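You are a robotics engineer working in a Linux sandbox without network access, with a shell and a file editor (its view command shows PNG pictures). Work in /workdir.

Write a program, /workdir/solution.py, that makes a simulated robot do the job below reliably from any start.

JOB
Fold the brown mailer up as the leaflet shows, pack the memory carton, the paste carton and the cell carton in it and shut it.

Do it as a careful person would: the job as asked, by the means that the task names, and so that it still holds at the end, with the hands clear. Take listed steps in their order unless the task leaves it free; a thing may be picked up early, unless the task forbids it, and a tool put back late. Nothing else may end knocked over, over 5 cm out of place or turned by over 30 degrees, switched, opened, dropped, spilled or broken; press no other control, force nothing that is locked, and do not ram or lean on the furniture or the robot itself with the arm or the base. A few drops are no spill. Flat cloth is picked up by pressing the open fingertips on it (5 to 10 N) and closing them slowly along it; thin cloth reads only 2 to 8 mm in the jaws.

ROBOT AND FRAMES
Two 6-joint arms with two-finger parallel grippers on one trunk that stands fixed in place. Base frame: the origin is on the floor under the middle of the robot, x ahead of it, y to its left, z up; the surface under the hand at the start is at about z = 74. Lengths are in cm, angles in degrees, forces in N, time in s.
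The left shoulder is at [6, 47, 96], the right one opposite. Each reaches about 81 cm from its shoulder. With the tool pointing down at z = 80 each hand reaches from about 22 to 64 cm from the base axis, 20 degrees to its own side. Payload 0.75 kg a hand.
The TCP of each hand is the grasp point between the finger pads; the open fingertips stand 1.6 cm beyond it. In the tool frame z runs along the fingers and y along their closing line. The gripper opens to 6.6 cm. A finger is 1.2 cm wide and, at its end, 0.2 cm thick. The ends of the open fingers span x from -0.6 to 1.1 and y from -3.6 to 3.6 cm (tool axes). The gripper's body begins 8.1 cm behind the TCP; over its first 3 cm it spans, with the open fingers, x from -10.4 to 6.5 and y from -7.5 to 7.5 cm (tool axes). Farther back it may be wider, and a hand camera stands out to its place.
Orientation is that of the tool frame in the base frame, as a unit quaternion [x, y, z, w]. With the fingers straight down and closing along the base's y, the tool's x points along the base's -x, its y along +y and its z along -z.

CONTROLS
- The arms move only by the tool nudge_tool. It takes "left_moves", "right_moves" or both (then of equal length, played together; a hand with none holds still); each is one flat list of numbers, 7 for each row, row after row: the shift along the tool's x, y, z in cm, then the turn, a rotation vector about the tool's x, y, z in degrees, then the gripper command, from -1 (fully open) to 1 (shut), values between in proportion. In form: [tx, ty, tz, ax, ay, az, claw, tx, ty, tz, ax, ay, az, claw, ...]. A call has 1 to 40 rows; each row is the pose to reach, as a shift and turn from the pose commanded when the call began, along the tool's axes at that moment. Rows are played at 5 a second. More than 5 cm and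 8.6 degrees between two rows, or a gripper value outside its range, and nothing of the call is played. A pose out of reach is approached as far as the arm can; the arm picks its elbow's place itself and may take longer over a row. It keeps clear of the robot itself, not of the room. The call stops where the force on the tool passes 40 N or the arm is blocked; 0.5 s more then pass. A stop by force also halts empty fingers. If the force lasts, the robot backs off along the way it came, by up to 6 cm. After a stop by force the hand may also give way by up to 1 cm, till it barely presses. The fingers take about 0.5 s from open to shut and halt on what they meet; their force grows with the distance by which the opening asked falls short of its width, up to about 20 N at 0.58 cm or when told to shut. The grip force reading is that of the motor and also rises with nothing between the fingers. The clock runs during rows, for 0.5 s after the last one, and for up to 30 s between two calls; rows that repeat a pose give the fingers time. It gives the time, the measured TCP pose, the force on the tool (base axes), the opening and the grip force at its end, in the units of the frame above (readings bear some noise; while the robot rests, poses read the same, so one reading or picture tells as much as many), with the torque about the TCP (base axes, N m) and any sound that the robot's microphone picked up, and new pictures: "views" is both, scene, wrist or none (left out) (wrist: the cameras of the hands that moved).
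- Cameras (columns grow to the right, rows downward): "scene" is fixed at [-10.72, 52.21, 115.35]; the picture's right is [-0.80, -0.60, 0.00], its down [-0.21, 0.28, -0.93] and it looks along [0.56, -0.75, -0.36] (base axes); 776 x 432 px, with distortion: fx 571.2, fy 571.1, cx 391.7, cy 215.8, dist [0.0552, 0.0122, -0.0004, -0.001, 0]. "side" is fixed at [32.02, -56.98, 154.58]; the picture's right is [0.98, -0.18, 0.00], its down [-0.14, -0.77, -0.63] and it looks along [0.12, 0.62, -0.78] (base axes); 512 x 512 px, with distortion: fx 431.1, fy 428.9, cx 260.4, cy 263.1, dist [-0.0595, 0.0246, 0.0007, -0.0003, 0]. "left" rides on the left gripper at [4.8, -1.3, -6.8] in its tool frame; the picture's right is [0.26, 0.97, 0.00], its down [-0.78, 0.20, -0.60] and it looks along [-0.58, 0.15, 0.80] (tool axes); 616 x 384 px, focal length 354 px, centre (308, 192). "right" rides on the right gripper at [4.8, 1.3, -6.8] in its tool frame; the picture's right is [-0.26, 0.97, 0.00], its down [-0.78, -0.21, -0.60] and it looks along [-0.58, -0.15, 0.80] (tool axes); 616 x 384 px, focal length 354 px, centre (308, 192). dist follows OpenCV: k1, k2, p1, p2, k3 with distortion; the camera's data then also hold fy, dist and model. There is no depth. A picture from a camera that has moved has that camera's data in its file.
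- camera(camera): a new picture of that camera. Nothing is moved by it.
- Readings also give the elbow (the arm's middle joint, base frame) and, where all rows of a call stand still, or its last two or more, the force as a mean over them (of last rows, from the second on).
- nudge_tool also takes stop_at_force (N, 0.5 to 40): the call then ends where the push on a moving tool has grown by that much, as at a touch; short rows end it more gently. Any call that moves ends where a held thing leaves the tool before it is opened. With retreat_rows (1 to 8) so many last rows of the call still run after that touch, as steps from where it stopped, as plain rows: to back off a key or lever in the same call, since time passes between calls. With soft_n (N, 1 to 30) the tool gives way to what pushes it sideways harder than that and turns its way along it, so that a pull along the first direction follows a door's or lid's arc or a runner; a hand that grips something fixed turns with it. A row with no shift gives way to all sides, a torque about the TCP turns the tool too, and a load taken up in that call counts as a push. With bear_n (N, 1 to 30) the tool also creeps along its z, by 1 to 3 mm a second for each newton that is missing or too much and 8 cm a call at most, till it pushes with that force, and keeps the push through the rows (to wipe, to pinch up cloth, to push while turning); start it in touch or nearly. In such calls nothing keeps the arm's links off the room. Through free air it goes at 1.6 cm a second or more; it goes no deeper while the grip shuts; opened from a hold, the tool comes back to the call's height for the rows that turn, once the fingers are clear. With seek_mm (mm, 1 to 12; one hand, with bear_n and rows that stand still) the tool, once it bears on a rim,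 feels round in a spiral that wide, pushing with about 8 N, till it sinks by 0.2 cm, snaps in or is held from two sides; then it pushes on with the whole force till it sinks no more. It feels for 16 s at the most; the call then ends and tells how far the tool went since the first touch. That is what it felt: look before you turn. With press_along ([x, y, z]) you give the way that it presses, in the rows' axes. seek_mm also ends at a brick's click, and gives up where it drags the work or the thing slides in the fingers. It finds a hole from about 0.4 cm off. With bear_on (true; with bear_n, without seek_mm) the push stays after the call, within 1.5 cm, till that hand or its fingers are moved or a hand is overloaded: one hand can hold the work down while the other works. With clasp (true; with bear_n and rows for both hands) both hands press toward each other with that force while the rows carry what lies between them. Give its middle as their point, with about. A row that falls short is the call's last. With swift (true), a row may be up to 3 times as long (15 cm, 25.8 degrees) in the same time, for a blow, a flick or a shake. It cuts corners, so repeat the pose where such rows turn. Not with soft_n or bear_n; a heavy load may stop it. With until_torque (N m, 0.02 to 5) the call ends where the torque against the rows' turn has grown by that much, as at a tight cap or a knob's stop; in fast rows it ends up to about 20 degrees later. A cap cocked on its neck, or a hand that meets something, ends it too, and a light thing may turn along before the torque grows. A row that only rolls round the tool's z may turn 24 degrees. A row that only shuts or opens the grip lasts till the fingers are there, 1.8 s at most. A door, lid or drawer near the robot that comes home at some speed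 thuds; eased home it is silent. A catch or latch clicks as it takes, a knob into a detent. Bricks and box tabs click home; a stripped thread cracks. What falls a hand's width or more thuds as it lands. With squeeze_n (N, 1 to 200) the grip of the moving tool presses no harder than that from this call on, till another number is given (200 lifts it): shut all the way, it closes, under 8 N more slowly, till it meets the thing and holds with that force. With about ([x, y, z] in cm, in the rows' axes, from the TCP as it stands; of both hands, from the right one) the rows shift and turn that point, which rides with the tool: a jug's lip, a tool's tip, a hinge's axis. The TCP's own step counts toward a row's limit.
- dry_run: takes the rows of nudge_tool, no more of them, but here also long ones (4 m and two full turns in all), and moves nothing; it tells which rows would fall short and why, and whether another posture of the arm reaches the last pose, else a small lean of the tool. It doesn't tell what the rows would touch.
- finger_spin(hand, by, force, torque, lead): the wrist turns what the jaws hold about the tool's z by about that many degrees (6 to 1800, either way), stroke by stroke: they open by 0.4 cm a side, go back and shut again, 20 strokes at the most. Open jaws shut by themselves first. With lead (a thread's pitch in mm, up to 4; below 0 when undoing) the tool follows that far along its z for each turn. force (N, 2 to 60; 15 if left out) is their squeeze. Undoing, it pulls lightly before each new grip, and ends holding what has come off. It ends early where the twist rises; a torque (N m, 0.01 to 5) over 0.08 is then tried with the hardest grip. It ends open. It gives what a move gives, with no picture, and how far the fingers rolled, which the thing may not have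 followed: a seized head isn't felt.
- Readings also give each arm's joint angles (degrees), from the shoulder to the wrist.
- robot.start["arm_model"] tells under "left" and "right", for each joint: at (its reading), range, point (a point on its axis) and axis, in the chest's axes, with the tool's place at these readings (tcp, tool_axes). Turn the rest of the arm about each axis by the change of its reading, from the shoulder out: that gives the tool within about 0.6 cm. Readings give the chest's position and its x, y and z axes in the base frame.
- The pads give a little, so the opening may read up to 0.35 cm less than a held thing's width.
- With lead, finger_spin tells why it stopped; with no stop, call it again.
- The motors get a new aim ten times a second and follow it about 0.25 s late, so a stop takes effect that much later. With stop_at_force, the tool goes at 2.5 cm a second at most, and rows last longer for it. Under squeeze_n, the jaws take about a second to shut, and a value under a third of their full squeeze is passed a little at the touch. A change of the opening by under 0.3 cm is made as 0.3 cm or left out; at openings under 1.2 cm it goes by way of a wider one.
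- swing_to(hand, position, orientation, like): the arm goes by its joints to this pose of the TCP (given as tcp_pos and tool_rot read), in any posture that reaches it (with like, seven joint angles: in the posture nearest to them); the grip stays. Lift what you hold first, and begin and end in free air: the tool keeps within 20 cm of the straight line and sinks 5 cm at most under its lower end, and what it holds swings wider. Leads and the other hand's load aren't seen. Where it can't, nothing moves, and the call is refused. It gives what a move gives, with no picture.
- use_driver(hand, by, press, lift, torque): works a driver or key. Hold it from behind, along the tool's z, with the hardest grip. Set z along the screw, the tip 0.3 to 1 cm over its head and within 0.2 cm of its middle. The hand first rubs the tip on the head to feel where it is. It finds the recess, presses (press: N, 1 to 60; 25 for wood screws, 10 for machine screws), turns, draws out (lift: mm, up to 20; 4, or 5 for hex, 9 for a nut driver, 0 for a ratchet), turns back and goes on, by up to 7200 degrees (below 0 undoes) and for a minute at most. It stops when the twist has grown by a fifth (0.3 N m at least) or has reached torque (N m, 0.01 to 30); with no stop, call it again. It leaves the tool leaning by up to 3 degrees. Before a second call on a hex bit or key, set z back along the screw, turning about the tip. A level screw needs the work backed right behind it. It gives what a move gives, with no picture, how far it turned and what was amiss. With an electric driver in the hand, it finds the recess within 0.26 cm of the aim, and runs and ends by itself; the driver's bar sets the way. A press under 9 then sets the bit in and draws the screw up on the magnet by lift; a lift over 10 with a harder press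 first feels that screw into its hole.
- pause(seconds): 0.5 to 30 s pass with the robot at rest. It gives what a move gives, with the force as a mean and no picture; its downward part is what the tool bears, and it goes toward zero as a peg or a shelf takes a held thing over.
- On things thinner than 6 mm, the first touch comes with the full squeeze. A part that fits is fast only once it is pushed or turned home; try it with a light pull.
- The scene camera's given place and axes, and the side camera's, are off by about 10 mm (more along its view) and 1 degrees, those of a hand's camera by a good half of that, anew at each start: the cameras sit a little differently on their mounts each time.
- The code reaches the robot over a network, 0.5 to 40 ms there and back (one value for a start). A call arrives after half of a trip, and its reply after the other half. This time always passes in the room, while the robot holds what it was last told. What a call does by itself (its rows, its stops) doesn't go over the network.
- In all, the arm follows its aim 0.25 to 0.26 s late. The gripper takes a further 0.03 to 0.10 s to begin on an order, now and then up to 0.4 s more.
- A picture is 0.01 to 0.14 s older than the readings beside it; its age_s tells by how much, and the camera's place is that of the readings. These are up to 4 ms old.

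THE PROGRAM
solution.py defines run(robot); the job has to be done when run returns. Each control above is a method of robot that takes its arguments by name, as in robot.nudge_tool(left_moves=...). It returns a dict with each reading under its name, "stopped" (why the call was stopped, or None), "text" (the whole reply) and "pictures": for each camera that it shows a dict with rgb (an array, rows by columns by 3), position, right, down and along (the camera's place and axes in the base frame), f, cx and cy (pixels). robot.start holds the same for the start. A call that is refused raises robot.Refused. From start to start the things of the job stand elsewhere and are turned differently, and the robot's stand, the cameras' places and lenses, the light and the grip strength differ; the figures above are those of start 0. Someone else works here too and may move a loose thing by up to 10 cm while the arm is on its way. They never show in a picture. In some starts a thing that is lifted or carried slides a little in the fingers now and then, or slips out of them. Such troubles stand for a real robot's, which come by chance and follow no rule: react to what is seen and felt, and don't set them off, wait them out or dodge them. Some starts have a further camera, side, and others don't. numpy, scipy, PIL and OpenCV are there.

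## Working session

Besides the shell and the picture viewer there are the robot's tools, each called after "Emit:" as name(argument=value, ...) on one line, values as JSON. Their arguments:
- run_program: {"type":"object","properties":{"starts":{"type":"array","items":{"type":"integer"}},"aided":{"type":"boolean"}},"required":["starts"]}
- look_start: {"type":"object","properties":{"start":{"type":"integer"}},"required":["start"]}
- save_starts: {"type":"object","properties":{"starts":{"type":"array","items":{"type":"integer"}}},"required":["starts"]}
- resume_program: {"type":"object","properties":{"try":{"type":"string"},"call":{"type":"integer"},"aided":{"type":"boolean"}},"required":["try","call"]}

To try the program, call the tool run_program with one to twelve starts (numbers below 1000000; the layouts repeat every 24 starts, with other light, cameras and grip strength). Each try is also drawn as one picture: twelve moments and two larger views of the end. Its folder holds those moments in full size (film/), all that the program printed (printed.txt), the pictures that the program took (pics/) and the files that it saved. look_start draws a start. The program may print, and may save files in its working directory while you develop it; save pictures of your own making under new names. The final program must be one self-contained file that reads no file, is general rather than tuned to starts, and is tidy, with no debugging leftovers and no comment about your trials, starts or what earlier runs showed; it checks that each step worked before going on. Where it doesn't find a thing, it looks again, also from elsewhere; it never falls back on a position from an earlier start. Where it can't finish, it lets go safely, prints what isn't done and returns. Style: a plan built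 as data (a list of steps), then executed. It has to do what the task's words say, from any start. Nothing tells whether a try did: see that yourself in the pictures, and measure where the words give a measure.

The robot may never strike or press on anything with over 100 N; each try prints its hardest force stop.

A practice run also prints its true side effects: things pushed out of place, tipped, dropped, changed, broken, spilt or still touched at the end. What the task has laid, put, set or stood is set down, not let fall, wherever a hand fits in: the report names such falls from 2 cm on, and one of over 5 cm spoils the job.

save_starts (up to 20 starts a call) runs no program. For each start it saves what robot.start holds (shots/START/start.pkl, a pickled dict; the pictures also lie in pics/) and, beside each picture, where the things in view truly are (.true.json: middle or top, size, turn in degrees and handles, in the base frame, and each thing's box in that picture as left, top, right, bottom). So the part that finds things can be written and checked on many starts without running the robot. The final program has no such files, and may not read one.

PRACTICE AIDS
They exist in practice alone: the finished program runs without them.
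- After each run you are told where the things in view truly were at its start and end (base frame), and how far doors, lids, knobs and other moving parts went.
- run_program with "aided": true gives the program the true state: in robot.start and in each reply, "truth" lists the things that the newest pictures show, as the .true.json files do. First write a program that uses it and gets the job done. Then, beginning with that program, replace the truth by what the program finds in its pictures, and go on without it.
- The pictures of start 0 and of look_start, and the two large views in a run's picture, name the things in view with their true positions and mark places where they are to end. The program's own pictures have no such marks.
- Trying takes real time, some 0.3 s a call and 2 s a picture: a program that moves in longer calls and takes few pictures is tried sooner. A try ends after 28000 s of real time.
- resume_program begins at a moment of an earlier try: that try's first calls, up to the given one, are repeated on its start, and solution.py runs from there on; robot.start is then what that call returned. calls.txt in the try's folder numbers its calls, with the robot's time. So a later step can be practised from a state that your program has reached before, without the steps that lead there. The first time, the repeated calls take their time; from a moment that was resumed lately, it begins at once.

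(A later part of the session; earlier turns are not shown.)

```bash
cd /workdir; cat src/fold.py
```

```text
# ---------------------------------------------------------------- a hand at work

class Worker:
    """One hand. Poses about the mailer are written for the left hand; the right one mirrors them."""

    def __init__(self, bench, side):
        self.bench, self.side, self.body, self.arm = bench, side, bench.body, bench.body[side]

    def pose(self, *args, **options):
        return frame_at(self.bench.mailer.place, self.side)(*args, **options)

    def move(self, *poses, **options):
        self.body.move(**options, **{self.side: list(poses)})

    def swing(self, pose, dwell=0):
        self.body.swing(dwell, **{self.side: pose})

    def choose(self, poses, *choices, **options):
        return self.body.choose(self.side, poses, *choices, **options)

    def own(self, panel):
        return f"{self.side} {panel}"

    def approach(self, pose):
        """Goes to a pose near the mailer. Unless the other hand holds it, it may have been moved meanwhile."""
        self.swing(pose, dwell=0 if self.bench.holder else 2)
        if not self.bench.holder:
            self.bench.confirm(self.side)

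    def expect(self, angles):
        """Names the creases about to be worked, each with the angles at which it may end; the likeliest first."""
        self.bench.outcomes = [dict(zip(angles, choice)) for choice in product(*angles.values())]

    def withdraw(self):
        self.bench.stand_by(self.side)
        self.bench.inspect()

    def touch(self, pose, force, step=0.4):
        self.move(pose.raised(1.6))
        self.move(pose.raised(0.5), pose.pushing(force), step=step, dwell=1)

    def let_go(self):
        """Comes away from whatever the hand touches or pinches."""
        hand = self.arm.goal
        if hand.tip[2] < TABLE + STAND_BY[0][2] - 1 or hand.shut or self.arm.width < 1:
            loose = hand.opened(min(self.arm.width + 3, OPEN) if hand.shut else hand.width)
            back = 3 if hand.shut else 0
            self.move(hand.raised(0), loose, loose, loose.backed(back).raised(2),
                      loose.backed(back + 2).raised(7), squeeze=200)
        self.bench.stand_by(self.side)


def release(bench):
    if bench.holder:
        worker, bench.holder = bench.holder[0], None
        worker.let_go()


def steer(bench, goal):
    """One stage of the blank's way to a place, with fingertips that press on it."""
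    body, force = bench.body, 9
    end, ways = next_stage(bench, bench.mailer.place[:3], goal, hindrance(bench, *bench.cartons.values()))
    body.swing(2, **{side: way[0].raised(6) for side, way in ways.items()})
    bench.confirm(*ways)
    body.move(**{side: way[0].raised(1.5) for side, way in ways.items()})
    body.move(step=0.4, dwell=1, **{side: [way[0].raised(0.5), way[0].pushing(force)] for side, way in ways.items()})
    body.move(step=1, dwell=1, **{side: [
        replace(hand, push=force * (ahead / max(2 * np.linalg.norm(ahead), 0.2) - (0, 0, 1)))
        for hand, ahead in zip(way, np.gradient([hand.tip for hand in way], axis=0))] for side, way in ways.items()})
    body.move(**{side: [way[-1].pushing(force), way[-1].raised(0.7), way[-1].raised(6)] for side, way in ways.items()})
    bench.mailer.place[:3] = end
    bench.stand_by(*ways)
    bench.inspect()


# ---------------------------------------------------------------- folding
# Folded card springs back, so each crease is bent well past its place and kept there a while.

ENDS = {"back": 1, "front": -1}
EAR_LENGTH = 4.55


class Folder(Worker):
    """The holds and strokes that make the box."""

    def hold(self, way):
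        release(self.bench)
        way(self)
        self.bench.holder = self, way
        self.bench.inspect()

    def press(self, spot, angles, force):
        self.approach(self.pose((*spot, 6), aim(*angles)))
        self.touch(self.pose((*spot, 0.35), aim(*angles)), force)

    def press_floor(self):
        """Bears on the floor with the hand turned so that both walls can rise beside it."""
        def poses(camera):
            return [self.pose((-1.5, 1, z), aim(-80, 45, camera)) for z in (0.35, 6)]

        self.press((-1.5, 1), (-80, 45, *self.choose(poses, (15, 25, 0, 35, -12, 45))), 14)

    def press_side(self):
        self.press((1, 13.5), (-90, 43, 180), 18)

    def press_rim(self):
        """Bears on the side wall's top with both fingertips, beside the lid's way."""
        def pose(y, z, inward=0.0, down=0.0):
            return self.pose((-0.7, y, z), aim(-90, 40, -90), 5.8, push=(0, -inward, -down))

        self.approach(pose(12, 12))
        self.move(pose(8.3, 8.5))
        self.move(pose(8.3, 7.4), pose(8.2, 6.9, 2, 12), step=0.4, dwell=2)

    def wall_grip(self, width, part=0.0, place=None):
        """Jaws round the front wall, `part` of the way from upright to how it leans; between the wings once they are bent."""
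        frame = frame_at(self.bench.mailer.place if place is None else place, self.side)
        lean = part * 5 * cos(self.bench.folds["front wall"])
        y, tilt = (-2, 25) if self.bench.folds[self.own("wing")] > 45 else (3, 40)
        return frame((-WALL_X - lean, y, 4.2), aim(-90, tilt, 90), width, shut=width <= CARD)

    def pinch_wall(self, force=8):
        grip = self.wall_grip
        self.approach(grip(4, 1).raised(9))
        self.move(grip(4, 1).raised(3), grip(4, 1), grip(2.5, 0.5), grip(1.5))
        self.move(grip(CARD), dwell=3)
        self.move(grip(CARD).pushing(force), dwell=1)
        if not 0.1 < self.arm.width < 0.7:
            raise Failed("the front wall isn't between the fingers")

    def drag_box(self, goal):
        self.pinch_wall(force=0)
        start = self.bench.mailer.place[:3]
        places = np.linspace(start, start + (*(goal - start)[:2], wrap(goal[2] - start[2])), 6)
        self.move(*(self.wall_grip(CARD, place=place) for place in places), step=1, turn=4, dwell=3)
        self.bench.mailer.place[:3] = goal
        self.let_go()
        self.bench.inspect()

    def ear_frame(self, end, x, wall=None):
        """Axes on the crease of an ear: y out along the flat ear, z off its wall."""
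        name, sign = f"{end} wall", SIDES[self.side]
        axes, shift = self.bench.mailer.folded({} if wall is None else {name: wall}).frames()[name]
        return Frame(shift + axes @ vec(x * ENDS[end], EAR_Y * sign, 0), axes * (1, sign, 1))

    def scoop_ear(self, end):
        """One fingertip stands by the crease; the other takes the ear's edge, close to the table, and turns it up."""
        def pose(lean, angle=-2.5, shut=False):
            axes = rot_x(angle) @ rot_y(-lean) @ aim(90, 0, 180)
            return self.ear_frame(end, 8)((0, -1.3, CARD), axes, EAR_LENGTH + 0.9 if shut else OPEN, -1, shut=shut)

        pose = partial(pose, *self.choose(lambda lean: [pose(lean), pose(lean, 38, True)], (0, 5, 10, 15, -8)))
        self.approach(pose().raised(6))
        self.expect({self.own(f"{end} ear"): (17, 0)})
        self.touch(pose(), 10, step=0.3)
        self.move(pose(shut=True).pushing(10), dwell=6, squeeze=7)
        self.move(*(pose(angle, True).pushing(10) for angle in (-5, -5, 38)), turn=7.5)
        loose = replace(pose(38), width=OPEN)
        self.move(loose.raised(1), loose.raised(1), loose.raised(6), squeeze=200)
        self.withdraw()

    def lift_wall(self, end):
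        """Slips a finger under the bent ear, pinches it, and lifts its wall by it."""
        ear, wall = (self.bench.folds[name] for name in (self.own(f"{end} ear"), f"{end} wall"))
        along, top, rest = aim(-90, 40, 180)[:, 2], 65, 29

        def edge(angle):
            return vec(0, EAR_LENGTH * cos(angle), CARD / 2 + EAR_LENGTH * sin(angle))

        def under(x, pitch, angle=ear, out=0.0, up=0.0):
            tip = edge(angle) + along * min((edge(ear)[2] - CARD) / cos(40), 2) + (0, out, up)
            return self.ear_frame(end, x)(tip, aim(-90, 40, 180) @ rot_y(pitch * ENDS[end]), 3.3, 1)

        def grip(x, pitch, angle, width=CARD, force=0.0):
            return self.ear_frame(end, x, angle)((0, 1.22, 1.6), aim(-90, 40, 180) @ rot_y(pitch * ENDS[end]),
                                                 width, 0, (0, 0, force), width <= CARD)

        way = self.choose(lambda *way: [under(*way, out=2.2), grip(*way, wall), grip(*way, top)],
                          (8.2, 7.2), (25, 18, 10, 2))
        under, grip = partial(under, *way), partial(grip, *way)
        self.approach(under(out=2.2, up=6))
        self.expect({f"{end} wall": (27, 14, 0), self.own(f"{end} ear"): (24, 5)})
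        self.move(under(out=2.2, up=1.5))
        self.move(under(out=2.2, up=0.3), under(out=1.2), under(out=-0.3),
                  *(under(angle) for angle in (25, 35) if angle > ear), grip(wall, 2), step=0.7)
        self.move(grip(wall), dwell=3)
        self.move(*(grip(angle, force=4) for angle in np.linspace(wall + 7, top, 9)), dwell=1)
        self.move(*(grip(top + (rest - top) * part, force=4 - 4 * part) for part in np.linspace(0, 1, 6)))
        loose = grip(rest, 2.5)
        self.move(loose, loose, loose.backed(4), loose.backed(4).raised(5))
        self.withdraw()

    def fork(self, angle, force=0.0, y=None, gap=0.0, low=True, width=4.0):
        """Open jaws round the side of the lid, whose back rests on one fingertip."""
        radius = 8.6 if low else np.interp(angle, (30, 88, 114), (18, 18.6, 8.6))
        y = np.interp(angle, (60, 90), (6.2 if low else 4, 6.2)) if y is None else y
        along = aim(np.interp(angle, (30, 88, 114, 143), (-70, -90, -82, -80)),
                    np.interp(angle, (88, 114, 143), (64, 58, 56)), 0)[:, 2]
        normal = vec(-sin(angle), 0, cos(angle))
        tip = vec(WALL_X + radius * cos(angle), y, CARD / 2 + radius * sin(angle)) - (CARD / 2 + gap) * normal
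        return self.pose(tip, facing(along, normal), width, -1, normal * force)

    def sweep_back(self, top=143, seconds=15):
        """Leads the back wall over by the lid: far out while it is low, near its crease from upright on."""
        folds = self.bench.folds
        low = folds["back wall"] > 55
        start = folds["back wall"] + folds["lid"] * (0.3 if low else 0.65)
        fork = partial(self.fork, low=low, width=5 if top < 100 else 4)
        self.approach(fork(start, y=17 if low else 12, gap=2).raised(4))
        self.expect({"back wall": (86, 72, 58, 43, 28), "lid": (0, 20), **({self.own("back ear"): (0,)} if top > 100 else {})})
        self.move(fork(start, y=15 if low else 11, gap=2), fork(start, gap=2), fork(start))
        self.move(*(fork(angle, min((angle - start) / 20, np.interp(angle, (90, 114, 140), (1.5, 2.8, 4))))
                    for angle in np.linspace(start, top, 2 + int((top - start) / 7))), step=2)
        self.body.wait(seconds)
        self.move(*(fork(angle, (angle - 83) / 25, low=True) for angle in np.linspace(top, 83, 2 + (top - 83) // 9)),
                  fork(83, gap=2, low=True), fork(83, y=16, gap=2, low=True))
        self.withdraw()

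    def sweep_front(self, top=143, seconds=10):
        """The shut fingers push the front wall over from outside."""
        def pose(angle, force=0.0, gap=0.0):
            x, z = ((6.22 * cos(angle) + 0.45, 6.22 * sin(angle) - 1.3) if angle <= 90 else
                    (4.9 * cos(angle) + 0.45 * sin(angle), 4.9 * sin(angle) - 0.35 * cos(angle)))
            return self.pose((-WALL_X - x - gap, -5, CARD / 2 + z), aim(0, 22, 180),
                             push=force * vec(sin(angle), 0, cos(angle)))

        start = self.bench.folds["front wall"]
        self.approach(pose(start, gap=1).raised(7))
        self.expect({"front wall": (84, 65, 46, 28), self.own("front ear"): (0,)})
        self.move(pose(start, gap=1))
        self.move(*(pose(angle, min(4, (angle - start) / 9)) for angle in np.linspace(start, top, 12)))
        self.body.wait(seconds)
        self.move(*(pose(angle, (angle - 85) / 17) for angle in np.linspace(top, 85, 5)[1:]),
                  pose(78, gap=1), pose(78, gap=1).raised(9))
        self.withdraw()

    def fold_ear(self, end):
        """The shut fingers lead an ear in about its crease. At the back they begin low, since the
        wall gives way, and the gripper has to be in front of the lid's wing before it goes in."""
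        sign, back = ENDS[end], end == "back"
        hinge = 5.3 + 2.5 * cos(self.bench.folds[f"{end} wall"])

        def pose(angle, force=0.0, gap=0.55, out=0.0):
            radius, z, tilt, azimuth = (np.interp(angle, (20, 42, 75), values) for values in (
                (3.7, 3.4, 3.1), (1.9, 2, 3.3), (54, 55, 60), (-86, -78, -72)))
            x = np.interp(angle, (60, 130), (hinge, 6.4))
            if not back:
                x, z, tilt, azimuth = hinge, 3.5, 61, -90
            y = EAR_Y + out + radius * cos(angle) + 0.3 * sin(angle)
            return self.pose((sign * (x - radius * sin(angle) + gap * cos(angle)), y, z), aim(azimuth, tilt, azimuth - 90),
                             push=-force * vec(sign * cos(angle), sin(angle), 0))

        self.approach(pose(0, gap=2.4, out=3.5).raised(5))
        self.expect({self.own(f"{end} ear"): (92, 65, 35, 5), f"{end} wall": (70, 85) if back else (88,)})
        self.move(pose(0, gap=2.4, out=3).raised(0.5), pose(0, gap=2.2), step=2)
        self.move(pose(0, 2.5), pose(20, 2.5), pose(42, 2.5), step=1.2, dwell=1)
        self.move(*(pose(angle, 2) for angle in np.linspace(58, 162 if back else 138, 7)), step=1.2)
        self.body.wait(8)
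        self.move(*map(pose, (135, 120, 105, 85, 70)), pose(70).backed(6), pose(70).backed(7).raised(6), step=1.2)
        self.withdraw()

    def lift_side(self):
        """A finger pad takes the flat side's outer edge and lifts it by friction."""
        def pose(y, z, inward=0.0, down=0.0):
            return self.pose((-2.5, y, z), aim(-90, 20, 180), 3, 1, (0, -inward, -down))

        def arc(angle, force=0.0, out=0.0):
            radius = np.interp(angle, (0, 3, 6, 10, 15, 22, 30, 60), (12.98, 12.96, 12.9, 12.75, 12.5, 12.2, 12, 11.8))
            return pose(SIDE_Y + radius * cos(angle) + out, 0.1 + radius * sin(angle),
                        force * cos(angle), force * sin(angle) / 2)

        self.approach(pose(EDGE_Y + 1.2, 6))
        self.expect({self.own("outer wall"): (32, 16, 0)})
        self.touch(pose(EDGE_Y + 1.2, 0.1), 2)
        self.move(pose(EDGE_Y + 1, 0.1, 1.5, 2), pose(EDGE_Y, 0.1, 1.5, 2), pose(EDGE_Y, 0.1, 4, 2), step=0.3, dwell=1)
        self.move(*(arc(angle, 4) for angle in (1, 3, 6, 10, 15, 22, 30, 41, 52, 63, 74)), dwell=5)
        self.move(arc(59, out=1.2), arc(44, out=2.5), arc(29, out=3.7), arc(29, out=3.7).raised(4))
        self.withdraw()

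    def roll_pose(self, lean, outer, top, inner, force=2.5, gap=0.0):
        """One fingertip on the inner wall's back; the other comes to lie outside the outer wall."""
        angle = outer + top + inner
        along = np.interp(angle, (55, 140, 200, 235), (3.2, 3.2, 4, 4.2))
        y, z, _ = (vec(SIDE_Y, CARD / 2, 0) + (TOP_Y - SIDE_Y) * heading(outer) + (INNER_Y - TOP_Y) * heading(outer + top)
                   + along * heading(angle) + (CARD / 2 + 0.26 * max(sin(angle), 0) + gap) * heading(angle - 90))
        tilt = np.interp(angle, (55, 120, 200, 250), (45, 32, 14, 0))
        axes = rot_y(np.interp(angle, (55, 150), (0, -lean))) @ aim(-90, tilt, 180)
        return self.pose((-0.7, y, max(z, CARD)), axes, np.interp(angle, (125, 170, 195, 225), (0, 6, 6, 4.4)), -1,
                         force * vec(0, -sin(angle), cos(angle)))

    def roll_side(self):
        """Rolls the side wall up and over the ears, pinches it flat and slides its tab home."""
        def pinch(lean, y, z, tilt, width, force, shut=True):
            return self.pose((-0.7, y, z), rot_y(-lean) @ aim(-90, tilt, 180), width, -1, (0, force, 0), shut)

        lean, = self.choose(lambda lean: [pinch(lean, 6, 2.1, -6, 2.9, 0)], (21, 25, 29, 33))
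        pinch, roll = partial(pinch, lean), partial(self.roll_pose, lean)
        creases = [self.own(name) for name in ("outer wall", "wall top", "inner wall")]
        start, clicks = vec(*(self.bench.folds[name] for name in creases)), self.body.clicks
        under, out = roll(*start, 0, 1.5), self.bench.mailer.axes[:, 1] * SIDES[self.side]
        self.approach(under.moved(5.5 * out).raised(5))
        self.bench.outcomes = [dict(zip(creases, angles)) for angles in (
            (90, 85, 95), (70, 60, 70), (47, 53, 44), (40, 25, 20), (25, 5, 10))]
        self.move(under.moved(4 * out).raised(0.5), under)
        self.move(*(roll(*start + vec(91 - start[0], 8, 8) * part, 1.5 * part) for part in np.linspace(0, 1, 5)), step=1.5)
        self.move(*(roll(91, top, 12) for top in (45, 60, 75, 85)), step=1.5)
        self.move(*(roll(91, 90, inner) for inner in (20, 32, 45)), step=1)
        self.move(pinch(5.4, 2.7, 0, 4, 2, False), pinch(6.3, 2.1, -6, 2.9, 3, False), step=1)
        self.move(pinch(6.6, 2.1, -6, 2.4, 3), dwell=3)
        self.move(pinch(7.6, 2.6, 0, 1.4, 5), pinch(8, 3, 5, 1, 5), turn=3, dwell=3)
        self.move(pinch(8, 2.6, 0, 1, 0), dwell=1)
        self.move(pinch(8, 2.6, 0, 1, 0), dwell=3, squeeze=7)
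        self.move(pinch(8, 1.4, 0, 1, 0).pushing(16), step=0.3, dwell=3)
        loose = self.arm.goal.opened(3)
        self.move(*[pinch(8, 1.4, 0, 1, 0)] * 2, loose, loose, loose.backed(7), loose.backed(7).raised(4), squeeze=200)
        if self.body.clicks > clicks:
            self.bench.lock(self.side)
        self.withdraw()

    def seat_side(self):
        """Presses on the rolled wall's top till its tab clicks into the slot."""
        top, clicks = self.pose((0, 8.5, 6.7), rot_y(-21) @ aim(-90, 0, 180)), self.body.clicks
        self.approach(top.raised(6))
        self.touch(top, 10)
        self.move(top.pushing(14), dwell=3)
        self.move(top.raised(1), top.raised(6))
        self.withdraw()
        if self.body.clicks > clicks or self.bench.folds[self.own("outer wall")] > 84:
            self.bench.lock(self.side)

    def fold_wing(self):
        def pose(angle, force=0.0, gap=0.55, radius=4.3):
            azimuth = np.interp(angle, (20, 110), (-90, -70))
            tip = WALL_X - radius * sin(angle) + gap * cos(angle), WING_Y + radius * cos(angle) + 0.4 * sin(angle), 11.6
            return self.pose(tip, aim(azimuth, 75, azimuth - 90), push=-force * heading(angle))

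        self.approach(pose(0, gap=2, radius=9))
        self.expect({self.own("wing"): (98, 75, 50, 25, 0)})
        self.move(pose(0, gap=2))
        self.move(*(pose(angle, 2.7) for angle in np.linspace(0, 158, 13)), step=1.3)
        self.body.wait(8)
        self.move(*map(pose, (150, 130, 110, 90, 75)), pose(75).backed(5), step=1.5)
        self.withdraw()

    def fold_tuck(self):
        """Pinches the tuck from above and turns it forward."""
        def pose(lean, lid, tuck, force=0.0, width=CARD):
            axes = rot_y(-lid - tuck - min(force, max(tuck, 0))) @ aim(-90, lean, 90)
            return self.pose(on_tuck(lid, tuck, 2) + (0, 2, 0), axes, width, shut=width <= CARD).pushing(force)

        lid, tuck = self.bench.folds["lid"], self.bench.folds["tuck"]
        way = np.linspace((lid, tuck), (-3, 96), 14)
        pose = partial(pose, *self.choose(lambda lean: [pose(lean, *angles) for angles in way], (0, 6, 12, 18)))
        self.approach(self.pose(on_tuck(lid, tuck, 7.3) + (0, 2, 0), aim(-40, max(tuck, 0) + 20, 90), 5))
        self.expect({"tuck": (55, 30, 5), "lid": (0, 15)})
        self.move(pose(lid, tuck, width=4))
        self.move(pose(lid, tuck), dwell=3)
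        self.move(*(pose(*angles, 4) for angles in way))
        self.body.wait(10)
        self.move(pose(-2, 90, 3), pose(-1, 75, 2), pose(0, 60))
        loose = pose(0, 60, width=4)
        self.move(loose, loose, loose.backed(7))
        self.withdraw()

    def shut_lid(self):
        """Open jaws straddle the corner of lid and tuck, bend the tuck in and lead it
        behind the front wall; then the fingertip that rests on the lid presses it shut."""
        def corner(lean, lid, tuck, gap, force):
            tilt, spot = max(0, lid - 25), on_tuck(lid, tuck, 3.8, CARD / 2)
            depth = CARD / 2 - (spot - on_tuck(lid, tuck, 0)) @ vec(cos(lid), 0, sin(lid))
            axes = rot_y(-tilt) @ aim(-90, lean, 90)
            return self.pose(spot, axes, depth / cos(lid - tilt) + gap, -1).pushing(force)

        start, tucks = np.clip(self.bench.folds["lid"], 0, 54), np.linspace(self.bench.folds["tuck"] + 5, 118, 5)
        caught = max(start, 25)
        lean, = self.choose(lambda lean: [corner(lean, start, tucks[0], 0.6, 0).backed(5)], (0, 6, 12, 18))
        corner = partial(corner, lean)
        self.approach(corner(start, tucks[0], 0.6, 0).backed(5))
        self.expect({"lid": (90, 78, 62, 45, 28, 10), "tuck": (92, 60)})
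        self.move(corner(start, tucks[0], 0.6, 0).backed(1),
                  *(corner(start, tuck, 0.6, force) for tuck, force in zip(tucks, (0, 3, 4, 5, 6))),
                  *(corner(lid, 120, 0.4, 6) for lid in np.linspace(start, caught, 4)[1:]), step=1.2)
        self.move(corner(caught, 122, -0.2, 4), squeeze=11, dwell=3)
        self.move(*(corner(lid, 122, -0.2, 4) for lid in np.linspace(caught, 64, 6)[1:]), step=1.5)
        self.move(self.on_lid(75, 4, 25, 4.5), self.on_lid(76, 5), squeeze=200, step=1.2)
        release(self.bench)
        self.push_lid(80, 12)

    def on_lid(self, lid, force, tilt=8, width=OPEN):
        return self.pose(on_tuck(lid, 0, 6.5 - LID_LENGTH, CARD / 2), aim(0, tilt, 90), width, 1,
                         -force * vec(cos(lid), 0, sin(lid)))

    def push_lid(self, lid, force):
        self.move(self.on_lid(lid, 7), self.on_lid(90, force), step=1.2, dwell=5)
        self.body.wait(5)
        self.move(*(self.on_lid(90, 0).raised(height) for height in (0, 1, 9)))
        self.withdraw()

    def press_lid(self):
        """Presses home a lid whose tuck is in."""
        lid = self.bench.folds["lid"]
        self.approach(self.on_lid(lid, 0).raised(6))
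        self.expect({"lid": (90, lid)})
        self.move(self.on_lid(lid, 0).raised(1))
        self.push_lid(lid, 18)


def on_tuck(lid, tuck, along, off=0.0):
    """A point `along` the tuck from its crease and `off` its back, with the back wall upright."""
    def way(angle):
        return vec(-sin(angle), 0, cos(angle))

    return (vec(WALL_X, 0, CARD / 2 + WALL_HEIGHT) + LID_LENGTH * way(lid)
            + along * way(lid + tuck) + off * way(lid + tuck - 90))
```

```bash
cd /workdir; cat src/pack.py src/layout.py
```

```text
# ---------------------------------------------------------------- moving the cartons

# Where each carton lies in the box, clear of the lid's tuck and wings: x, y, and
# by how much the hand leans off the side wall. The longest is put against the back wall.
SLOTS = {"memory": (0.4, -0.55, 0), "paste": (0.7, -4.85, -12), "cell": (0.6, 4.35, 12)}
LEANS = (15, 8, 0, -10, 25, -20, 35, -30, 45, -40)
PACKING_LEANS = (15, 12, 18)
CARRY_HEIGHT, RIM_HEIGHT = 3.2, 9.0

# Ways past the standing lid: places in the mailer's frame, each with a least height.
DETOURS = [[(-3, 0, 11)], [(-6, 0, 16)]] + [
    [(x, y * sign, 0) for x, y in spots] for sign in SIDES.values()
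    for spots in ([(5, 25)], [(-9, 18)], [(-3, 19)], [(7, 27), (-7, 24)], [(-7, 24), (7, 27)])]


def grip(carton, lean, flip, spare=0.0):
    """Jaws across the carton's width, leaning along its length; open by `spare`, or shut."""
    tip = carton.point(0.6 * cos(flip) * sin(lean) / cos(lean), 0, 0.35)
    return Hand(tip, carton.axes @ aim(flip, lean, flip), min(carton.size[1] + spare, OPEN), shut=not spare)


class Packer(Worker):
    """The moves of a hand with a carton."""

    def room(self, name, load=0.0):
        """Rates poses by their distance from the mailer and the other cartons."""
        things = [self.bench.mailer] + [carton for carton in self.bench.cartons.values() if carton.name != name]
        points = np.vstack([thing.gather("rim")[::2] for thing in things] + [self.bench.mailer.gather("spread")])
        points = points[points[:, 2] > TABLE + 0.6]
        return lambda hands: clearance(hands, points, load) - 0.2

    def can_grip(self, carton, lean, flip, room, margin=0.15):
        hand = grip(carton, lean, flip, 2.2)
        poses = [hand, hand.raised(RIM_HEIGHT)]
        return self.arm.ease(poses) > margin and room(poses) > margin

    def grips(self, carton, room, leans=LEANS, margin=0.15):
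        return (way for way in product(leans, (0, 180))
                if (self.side, carton.name, *way) not in self.bench.barred and self.can_grip(carton, *way, room, margin))

    def travel(self, goal, room, heights=(0, 6, 14), dwell=0):
        """Swings to a pose, round or over the mailer where that is in the way."""
        start = self.arm.goal

        def stations(height, detour, part):
            first, last = start.raised(height), goal.raised(max(start.tip[2] + height - goal.tip[2], 0) if height else 0)
            level, mailer = max(first.tip[2], last.tip[2]) - TABLE, self.bench.mailer
            axes = mailer.axes @ aim(0, 15, 0) if part is None else first.toward(last, part).axes
            between = [replace(goal, tip=mailer.point(x, y, max(z, level)), axes=axes) for x, y, z in detour]
            return [first, *between, last, goal] if height else [*between, goal]

        def poses(*way):
            stops = [start, *stations(*way)]
            if self.arm.ease(stops[1:-1]) < 0:
                return stops
            return [hand for a, b in zip(stops, stops[1:]) for hand in self.arm.flight(a, b)]

        *stops, last = stations(*self.choose(poses, heights, [[], *DETOURS], (0.5, None, 0, 1), room=room))
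        for stop in stops:
            self.swing(stop)
        self.swing(last, dwell)

    def come_to(self, name, hand):
        """Hovers over a pose at the carton, and makes sure that the carton is still there."""
        carton = self.bench.cartons[name]
        before, room = carton.place.copy(), self.room(name)

        def hover(ahead, height):
            return [hand.moved(hand.axes[:, 0] * (ahead, ahead, 0)).backed(3).raised(height)]

        self.bench.step_aside(OTHER[self.side])
        self.travel(*hover(*self.choose(hover, (2.5, 0), (4, 2), room=room)), room, dwell=3)
        self.bench.look_at_carton(name, self.side)
        if not near(carton.place, before - (0, 0, 180 * round((before[2] - carton.place[2]) / 180), 0, 0, 0), 2):
            raise Failed(f"the {name} carton has been moved")

    def feel_grip(self, carton):
        if abs(self.arm.width - carton.size[1] + 0.1) > 0.5:
            raise Failed(f"the {carton.name} carton isn't between the fingers")

    def pick(self, carton, lean, flip, height):
        self.move(grip(carton, lean, flip, 2.2).raised(2.5), dwell=1)
        self.move(grip(carton, lean, flip, 2.2), step=0.8, dwell=1)
        self.move(grip(carton, lean, flip), dwell=4)
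        self.feel_grip(carton)
        self.body.carrying = True
        self.move(grip(carton, lean, flip).raised(height), step=1.5, dwell=1)
        self.feel_grip(carton)

    def put_down(self, hand, spare):
        """Sets the carton down and eases the grip before it opens, lest the fingers fly apart."""
        self.move(hand.raised(0.8), step=1.5)
        self.move(hand.pushing(3), step=0.4, dwell=2, squeeze=6)
        self.body.carrying = False
        self.move(hand.opened(hand.width), dwell=1)
        self.move(hand.opened(min(hand.width + spare, OPEN)), dwell=3, squeeze=200)

    @contextmanager
    def carrying(self, name, lean, flip, height):
        """Picks a carton up, and puts it back if it can't be brought to its place.
        A grip with which there was no way is not tried again."""
        carton = self.bench.cartons[name]
        try:
            self.come_to(name, grip(carton, lean, flip, 2.2))
            origin = carton.at(*carton.place)
            self.pick(carton, lean, flip, height)
            yield
            self.bench.barred.clear()
        except Failed as trouble:
            if isinstance(trouble, Unreachable):
                self.bench.barred.add((self.side, name, lean, flip))
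            if self.body.carrying:
                carton.place[:], home = origin.place, grip(origin, lean, flip)
                self.body.wait(0.5)
                self.feel_grip(carton)
                self.move(replace(self.arm.goal, shut=True).raised(max(TABLE + height - self.arm.goal.tip[2], 0)))
                self.travel(home.raised(height), self.room(name))
                self.put_down(home, 2.2)
            raise
        finally:
            self.body.carrying = False

    def leave(self, name):
        """Rises from a carton that has been let go, and sees how it lies."""
        hand = self.arm.goal
        self.move(hand.backed(3), hand.backed(4).raised(4.5), step=1.5, dwell=2)
        self.bench.look_at_carton(name, self.side)
        self.retire(name)

    def retire(self, name):
        self.travel(stand_by_pose(self.side), self.room(name))
        self.bench.stand_by(OTHER[self.side])

    def carry(self, name, way, place):
        carton = self.bench.cartons[name]
        hand = grip(carton.at(*place), *way)
        with self.carrying(name, *way, CARRY_HEIGHT):
            self.travel(hand.raised(CARRY_HEIGHT), self.room(name, carton.size[0]), heights=(0, 5))
            self.feel_grip(carton)
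            self.put_down(hand, 2.2)
        carton.place[:] = *place, 0, 0, 0
        self.leave(name)

    def sliding_poses(self, carton, place, lean):
        out = carton.origin - shoulder(self.side)
        azimuth = np.degrees(np.arctan2(out[1], out[0]))
        return [Hand(vec(*spot, TABLE + carton.size[2]), aim(azimuth, lean, azimuth + 180))
                for spot in (carton.place[:2], place[:2])]

    def slide(self, name, lean, place):
        """Draws a carton over the table with the shut fingers pressing on its top."""
        carton = self.bench.cartons[name]
        self.come_to(name, self.sliding_poses(carton, place, lean)[0].opened(OPEN))
        start, end = self.sliding_poses(carton, place, lean)
        self.touch(start, 6)
        self.move(*(replace(hand, push=2.5 * unit(end.tip - start.tip) - (0, 0, 6)) for hand in (start, end)), step=1, dwell=1)
        self.move(end.pushing(6), end.raised(1.5))
        carton.place[:3] = place
        self.move(end.raised(2.5).opened(OPEN))
        self.leave(name)

    def pack(self, name, way):
        """Brings a carton over the box, sees how the two lie to each other, and lowers it into its slot."""
        bench, carton = self.bench, self.bench.cartons[name]
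        home, y, roll = SLOTS[name]

        def lying(x, height=0.0):
            return carton.at(*bench.mailer.point(x, y, 0)[:2], bench.mailer.place[2],
                             CARD + height + carton.size[1] / 2 * abs(sin(roll)), 0, roll)

        with self.carrying(name, *way, RIM_HEIGHT):
            self.travel(grip(lying(-2, RIM_HEIGHT), way[0], 0), self.room(name, carton.size[0]), heights=(0,), dwell=3)
            self.feel_grip(carton)
            carton.place[:] = lying(-2, RIM_HEIGHT).place
            bench.look_at_load(name, self.side)
            bench.inspect([camera for camera in bench.mounts if camera != OTHER[self.side]])
            slid = self.arm.now().tip - grip(carton, way[0], 0).tip

            def hand(x, height=0.0):
                return grip(lying(x, height), way[0], 0).moved(slid)

            self.move(hand(0.1, RIM_HEIGHT), step=1, dwell=2)
            self.move(hand(0.1, 2), hand(home, 1), step=1)
            self.feel_grip(carton)
            self.put_down(hand(home), 0.6)
        carton.place[:] = *lying(home).place[:3], CARD, 0, 0
        bench.laid.add(name)
        loose = self.arm.goal
        self.move(loose.backed(3), loose.backed(9), loose.backed(10).opened(OPEN), step=1.5, dwell=2)
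        bench.inspect([camera for camera in bench.mounts if camera != OTHER[self.side]])
        bench.look_at_carton(name, self.side)
        self.retire(name)


def open_table(bench, name, margin):
    """The cells at least `margin` from the other cartons, and clear of the mailer and the table's edges."""
    others = covered(*(carton.gather("corners") for carton in bench.cartons.values() if carton.name != name))
    return ~grown(~bench.tables, 0.5) & ~grown(others, margin) & ~grown(footprint(bench.mailer), 1.5)


def find_carry(bench, packers, carton, area, suits):
    """The handiest move that brings a carton to a place in the area that suits, if there is one."""
    room, options = packers[0].room(carton.name), []
    places = free_places(carton, area & open_table(bench, carton.name, 2.5), carton.place[2] + np.arange(-180, 180, 20))
    cost = np.linalg.norm((places - carton.place[:3]) * (1, 1, 0.04), axis=1) + 20 * ~look_up(bench.table, places)
    for packer in packers:
        for lean, flip in list(packer.grips(carton, room))[:4]:
            wrists = laid_out(-(WRIST_TO_TCP + 1.6) * sin(lean) * heading(flip)[None], places)[:, 0]
            within = np.linalg.norm(wrists - shoulder(packer.side)[:2], axis=1) < 58
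            options += [(cost[k] + 0.3 * abs(lean - 15), packer, (lean, flip), places[k]) for k in np.flatnonzero(within)]
    for _, packer, way, place in sorted(options, key=lambda option: option[0]):
        moved = carton.at(*place)
        if packer.can_grip(moved, *way, room, 0.3) and suits(moved):
            return partial(packer.carry, carton.name, way, place)
    return None


def find_slide(bench, packers, carton):
    """The shortest slide that brings a carton to where a hand can grip it, if there is one."""
    room, lane = packers[0].room(carton.name), open_table(bench, carton.name, 1) | grown(footprint(carton), 1)
    places, rim = free_places(carton, lane, carton.place[2:3]), carton.at(0, 0, 0).gather("rim")[::4]
    places = places[look_up(lane, laid_out(rim, np.linspace(carton.place[:3], places, 12))).all((0, 2))]
    places = places[np.argsort(np.hypot(*(places - carton.place[:3])[:, :2].T))][:150]
    for leans, place, packer in product((LEANS[:4], LEANS), places, packers):
        if any(packer.grips(carton.at(*place), room, leans, 0.7)):
            with suppress(Unreachable):
                lean, = packer.choose(partial(packer.sliding_poses, carton, place), (30, 40, 50, 57), room=room)
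                return partial(packer.slide, carton.name, lean, place)
    return None


def find_move(bench, packers, name, area, suits=lambda carton: True):
    """A move that brings a carton to a place in the area that suits, or else nearer to a hand that can."""
    carton, room = bench.cartons[name], packers[0].room(name)
    idle = [packer for packer in packers if not any(packer.grips(carton, room))]
    if len(idle) == len(packers):
        return find_slide(bench, packers, carton)
    move = find_carry(bench, packers, carton, area, suits)
    if move or not idle:
        return move
    return find_carry(bench, packers, carton, bench.table & within_reach(idle[0].side, 68),
                      lambda moved: any(idle[0].grips(moved, room, LEANS[:5], 0.6)))


# ---------------------------------------------------------------- room on the table
# Maps are arrays over CELLS, the table's plane in steps of GRAIN.

GRAIN = 0.5
CELLS = np.stack(np.meshgrid(np.arange(8, 92, GRAIN), np.arange(-72, 44, GRAIN), TABLE, indexing="ij"), -1)[:, :, 0]

# Half the size of the strips about the mailer's floor in which the hands come down low.
HANDS_ROOM = np.array([(10, 28, 0), (13.5, 9, 0)])

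# The fingers as three boxes in the tool's axes: half their width, their thickness, where they begin, their length.
FINGER_TIERS = ((1, 0.9, 0, 1.6), (1.7, 1.9, -2.5, 2.5), (3, 2.8, -8, 5.5))


def grown(area, margin):
    return cv2.distanceTransform((~area).astype(np.uint8), cv2.DIST_L2, 5) * GRAIN <= margin


def covered(*outlines):
    """The cells within any of these convex outlines."""
    area = np.zeros(CELLS.shape[:2], np.uint8)
    for outline in outlines:
        corners = np.rint((outline - CELLS[0, 0])[:, 1::-1] / GRAIN).astype(np.int32)
        cv2.fillConvexPoly(area, cv2.convexHull(corners), 1)
    return area > 0


def footprint(thing):
    return covered(*(thing.faces[name].corners @ axes.T + shift for name, (axes, shift) in thing.frames().items()))


def from_above(view, taken, tops):
    """A picture laid on the table's plane: its colours, and how well it shows each cell."""
    (eye, axes), pixels = view.pose(), view.project(CELLS)
    layers = np.array([read_off(cv2.GaussianBlur(layer, (0, 0), 1.2), pixels) for layer in view.colours()])
    hidden = covered(*(eye + (top - eye) * (TABLE - eye[2]) / (top[:, 2:] - eye[2]) for top in tops))
    seen = np.isfinite(read_off(view.layer("light"), pixels)) & ((CELLS - eye) @ axes[:, 2] > 3)
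    seen &= ~grown(taken | hidden, 1.8)
    return layers * vec(1, 2, 2)[:, None, None], seen * (eye[2] - TABLE) / np.linalg.norm(CELLS - eye, axis=2) ** 3


def straight_edge(plans, axis, start, way, band):
    """Where, from `start` on along x or y, a line first runs right across the band."""
    steps = count = 0
    for layers, weight in plans:
        slope = np.gradient(layers, axis=axis + 1).clip(-0.1, 0.1)
        used = (weight > 0) & band & np.isfinite(slope[0])
        steps += np.linalg.norm(np.where(used, slope, 0).sum(2 - axis), axis=0)
        count += used.sum(1 - axis)
    beyond = (CELLS[..., axis].mean(1 - axis) - start) * way
    return start + way * (min(beyond[(beyond > 0) & (steps > 0.03 * (count + 20))], default=1) + GRAIN)


def even_cells(plans, seeds):
    """Where most pictures show the colour that they have at the seeds, and no edge."""
    even, total = np.zeros((2, *seeds.shape))
    for layers, weight in plans:
        if np.count_nonzero(weight[seeds]) > 60:
            layers = layers - np.median(layers[:, seeds & (weight > 0)], 1)[:, None, None]
            edge = np.linalg.norm(np.hypot(*np.gradient(layers, axis=(1, 2))), axis=0) > 0.035
            alike = (np.abs(layers[0]) < 0.5) & (np.hypot(*layers[1:]) < 0.16) & ~grown(edge, 0.5)
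            even, total = even + weight * alike, total + weight
    return ~grown(even <= 0.7 * total, 0.5)


def joined(area, seeds):
    """The pieces of an area that hold some of the seeds."""
    pieces = cv2.connectedComponents(area.astype(np.uint8), connectivity=4)[1]
    return area & (np.bincount(pieces[seeds], minlength=pieces.max() + 1) > 12)[pieces]


def bare_tables(views, mailer, cartons):
    """The free top of the table that the things lie on, and that of the table next to it."""
    tops = [carton.gather("corners") for carton in cartons]
    taken, x, y = footprint(mailer) | covered(*tops), CELLS[..., 0], CELLS[..., 1]
    plans, among = [from_above(view, taken, tops) for view in views], np.vstack([*tops, mailer.origin])
    low, high = among.min(0) + 1, among.max(0) - 1
    front = straight_edge(plans, 0, low[0], -1, (y > low[1] - 15) & (y < high[1]))
    right, left = (straight_edge(plans, 1, start, way, (x > front + 3) & (x < front + 33))
                   for start, way in ((low[1], -1), (high[1], 1)))
    within = (x > front) & (y > right) & (y < left)
    seeds = within & grown(taken, 6)
    table = within & (grown(joined(within & even_cells(plans, seeds), seeds), 1.2) | grown(taken, 3))
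    seeds = (np.abs(y - right + 4) < 1.2) & (x > front + 8) & (x < front + 45)
    beside = joined(even_cells(plans, seeds), seeds) & (x > front + 2) & (y < right)
    return table, ~grown(~grown(table | grown(beside, 1.2), 2.5), 2.5)


def within_reach(side, radius):
    return np.linalg.norm((CELLS - shoulder(side))[..., :2], axis=2) < radius


def look_up(area, points):
    index = np.rint((points[..., :2] - CELLS[0, 0, :2]) / GRAIN).astype(int).clip(0, np.array(area.shape) - 1)
    return area[index[..., 0], index[..., 1]]


def laid_out(points, places):
    """Points of a thing's own frame, for each of many places (x, y, turn) of the thing."""
    c, s = cos(places[..., 2:3]), sin(places[..., 2:3])
    return np.stack([places[..., :1] + c * points[:, 0] - s * points[:, 1],
                     places[..., 1:2] + s * points[:, 0] + c * points[:, 1]], -1)


def outline(thing):
    return thing.at(0, 0, 0).gather("corners")


def hindrance(bench, *things):
    """How deep each cell lies in something that the blank must not run into.
    Over the table's near edge and over its left one it may hang."""
    cells = CELLS[bench.table]
    beside = (CELLS[..., 0] < cells[:, 0].min() + 4) | (CELLS[..., 1] > cells[:, 1].max() - 4)
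    free = (bench.tables | beside | grown(footprint(bench.blanks[0]), 1.5)) & (CELLS[..., 0] > 13)
    for thing in things:
        free &= ~footprint(thing)
    return cv2.distanceTransform(grown(~free, 1.2).astype(np.uint8), cv2.DIST_L2, 5) * GRAIN


def flat_place(bench):
    """Where to start folding: as near to the best place as there is room for the blank and the hands."""
    depth, sides = hindrance(bench), HANDS_ROOM[0] * CUBE
    places = WORK + np.array(list(product(np.arange(-5.5, 0.1, 0.5), range(-4, 1), [0])))
    cost = 0.05 * np.linalg.norm(places - WORK, axis=1) + 0.3 * look_up(depth, laid_out(sides, places)).max(1)
    cost += look_up(depth, laid_out(outline(bench.mailer), places)).max(1)
    cost += (CELLS[bench.table][:, 0].min() + 9.5 - places[:, 0]).clip(0)
    return places[np.argmin(cost)]


def steering_poses(side, start, end, both, lean):
    """Fingertips that rest on the blank and go with it from one place to another."""
    spot = vec(1.5, 0, 0) + rot_z(-(start[2] + end[2]) / 2)[:, 1] * 11 * SIDES[side] if both else vec(4, 0, 0)
    tips = laid_out(spot[None], np.linspace(start, end, 6))[:, 0]
    return [Hand(vec(*tip, TABLE + 0.35), aim(-75 * SIDES[side], lean, 180)) for tip in tips]


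def next_stage(bench, start, goal, depth):
    """A short move of the blank toward its goal that runs into nothing and that
    the hands can make. Turning it takes both hands; shifting it, one."""
    way = vec(*goal[:2] - start[:2], wrap(goal[2] - start[2]))
    shifts = [way[:2] * 15 / max(15, np.linalg.norm(way[:2])), *product(np.arange(-12, 13, 2), repeat=2)]
    moves = np.array([(*shift, way[2].clip(-limit, limit)) for shift in shifts for limit in (0, 15, 30, 50)])
    passed = start + moves * np.linspace(0.2, 1, 5)[:, None, None]
    cost = np.hypot(*(way - moves)[:, :2].T) + 0.4 * np.abs(way - moves)[:, 2]
    corners = outline(bench.mailer)
    cost += 8 * (look_up(depth, laid_out(corners, passed)).max(2)
                 - look_up(depth, laid_out(corners, goal)).max() - 0.5).clip(0).mean(0)
    for move in moves[np.argsort(cost, kind="stable")]:
        for sides in (SIDES, ["right"], ["left"])[:1 if move[2] else 3]:
            poses = {side: partial(steering_poses, side, start, start + move, len(sides) > 1) for side in sides}
            try:
                return start + move, {side: poses[side](*bench.body.choose(side, poses[side], (33, 45)))
                                      for side in sides}
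            except Unreachable:
                continue
    raise Failed("the blank is out of reach")


def work_area(bench):
    """The cells that the blank passes over on its way and that the hands need for folding it."""
    route, depth = [bench.mailer.place[:3]], hindrance(bench)
    while len(route) < 9 and not near(route[-1], bench.flat_place):
        route.append(next_stage(bench, route[-1], bench.flat_place, depth)[0])
    places = [place for a, b in zip(route, route[1:] + [bench.flat_place])
              for place in np.linspace(a, b - (0, 0, b[2] - a[2] - wrap(b[2] - a[2])), 8)]
    blank = grown(np.any([footprint(bench.mailer.at(*place)) for place in places], 0), 1.5)
    return blank | covered(*(np.vstack([place + CUBE * size for place in (bench.flat_place, WORK)])
                             for size in HANDS_ROOM))


def free_places(carton, area, turns):
    """Places at which the carton lies wholly within the area."""
    places = np.array([(*cell[:2], turn) for cell in CELLS[::3, ::3][area[::3, ::3]] for turn in turns]).reshape(-1, 3)
    return places[look_up(area, laid_out(carton.at(0, 0, 0).gather("rim")[::4], places)).all(1)]


def clearance(hands, points, load=0.0):
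    """How far the hand, with a flat load of this length in its jaws, stays from the points."""
    least = np.inf
    for hand in hands:
        fingers = [vec(x, hand.width / 2 + y, 1) * ((-1, -1, z), (1, 1, z + length)) for x, y, z, length in FINGER_TIERS]
        boxes = np.array(fingers + [box[[0, -1]] for box in GRIPPER_BOXES])
        local, off = (points - hand.tcp) @ hand.axes, points - hand.tip
        gaps = np.linalg.norm(local - local.clip(boxes.min(1)[:, None], boxes.max(1)[:, None]), axis=2).min(0)
        if load:
            gaps = np.minimum(gaps, np.maximum(np.hypot(*off[:, :2].T) - load / 2 - 0.5, np.abs(off[:, 2] - 0.55) - 0.9))
        least = min(least, gaps.min(initial=np.inf))
    return least
```

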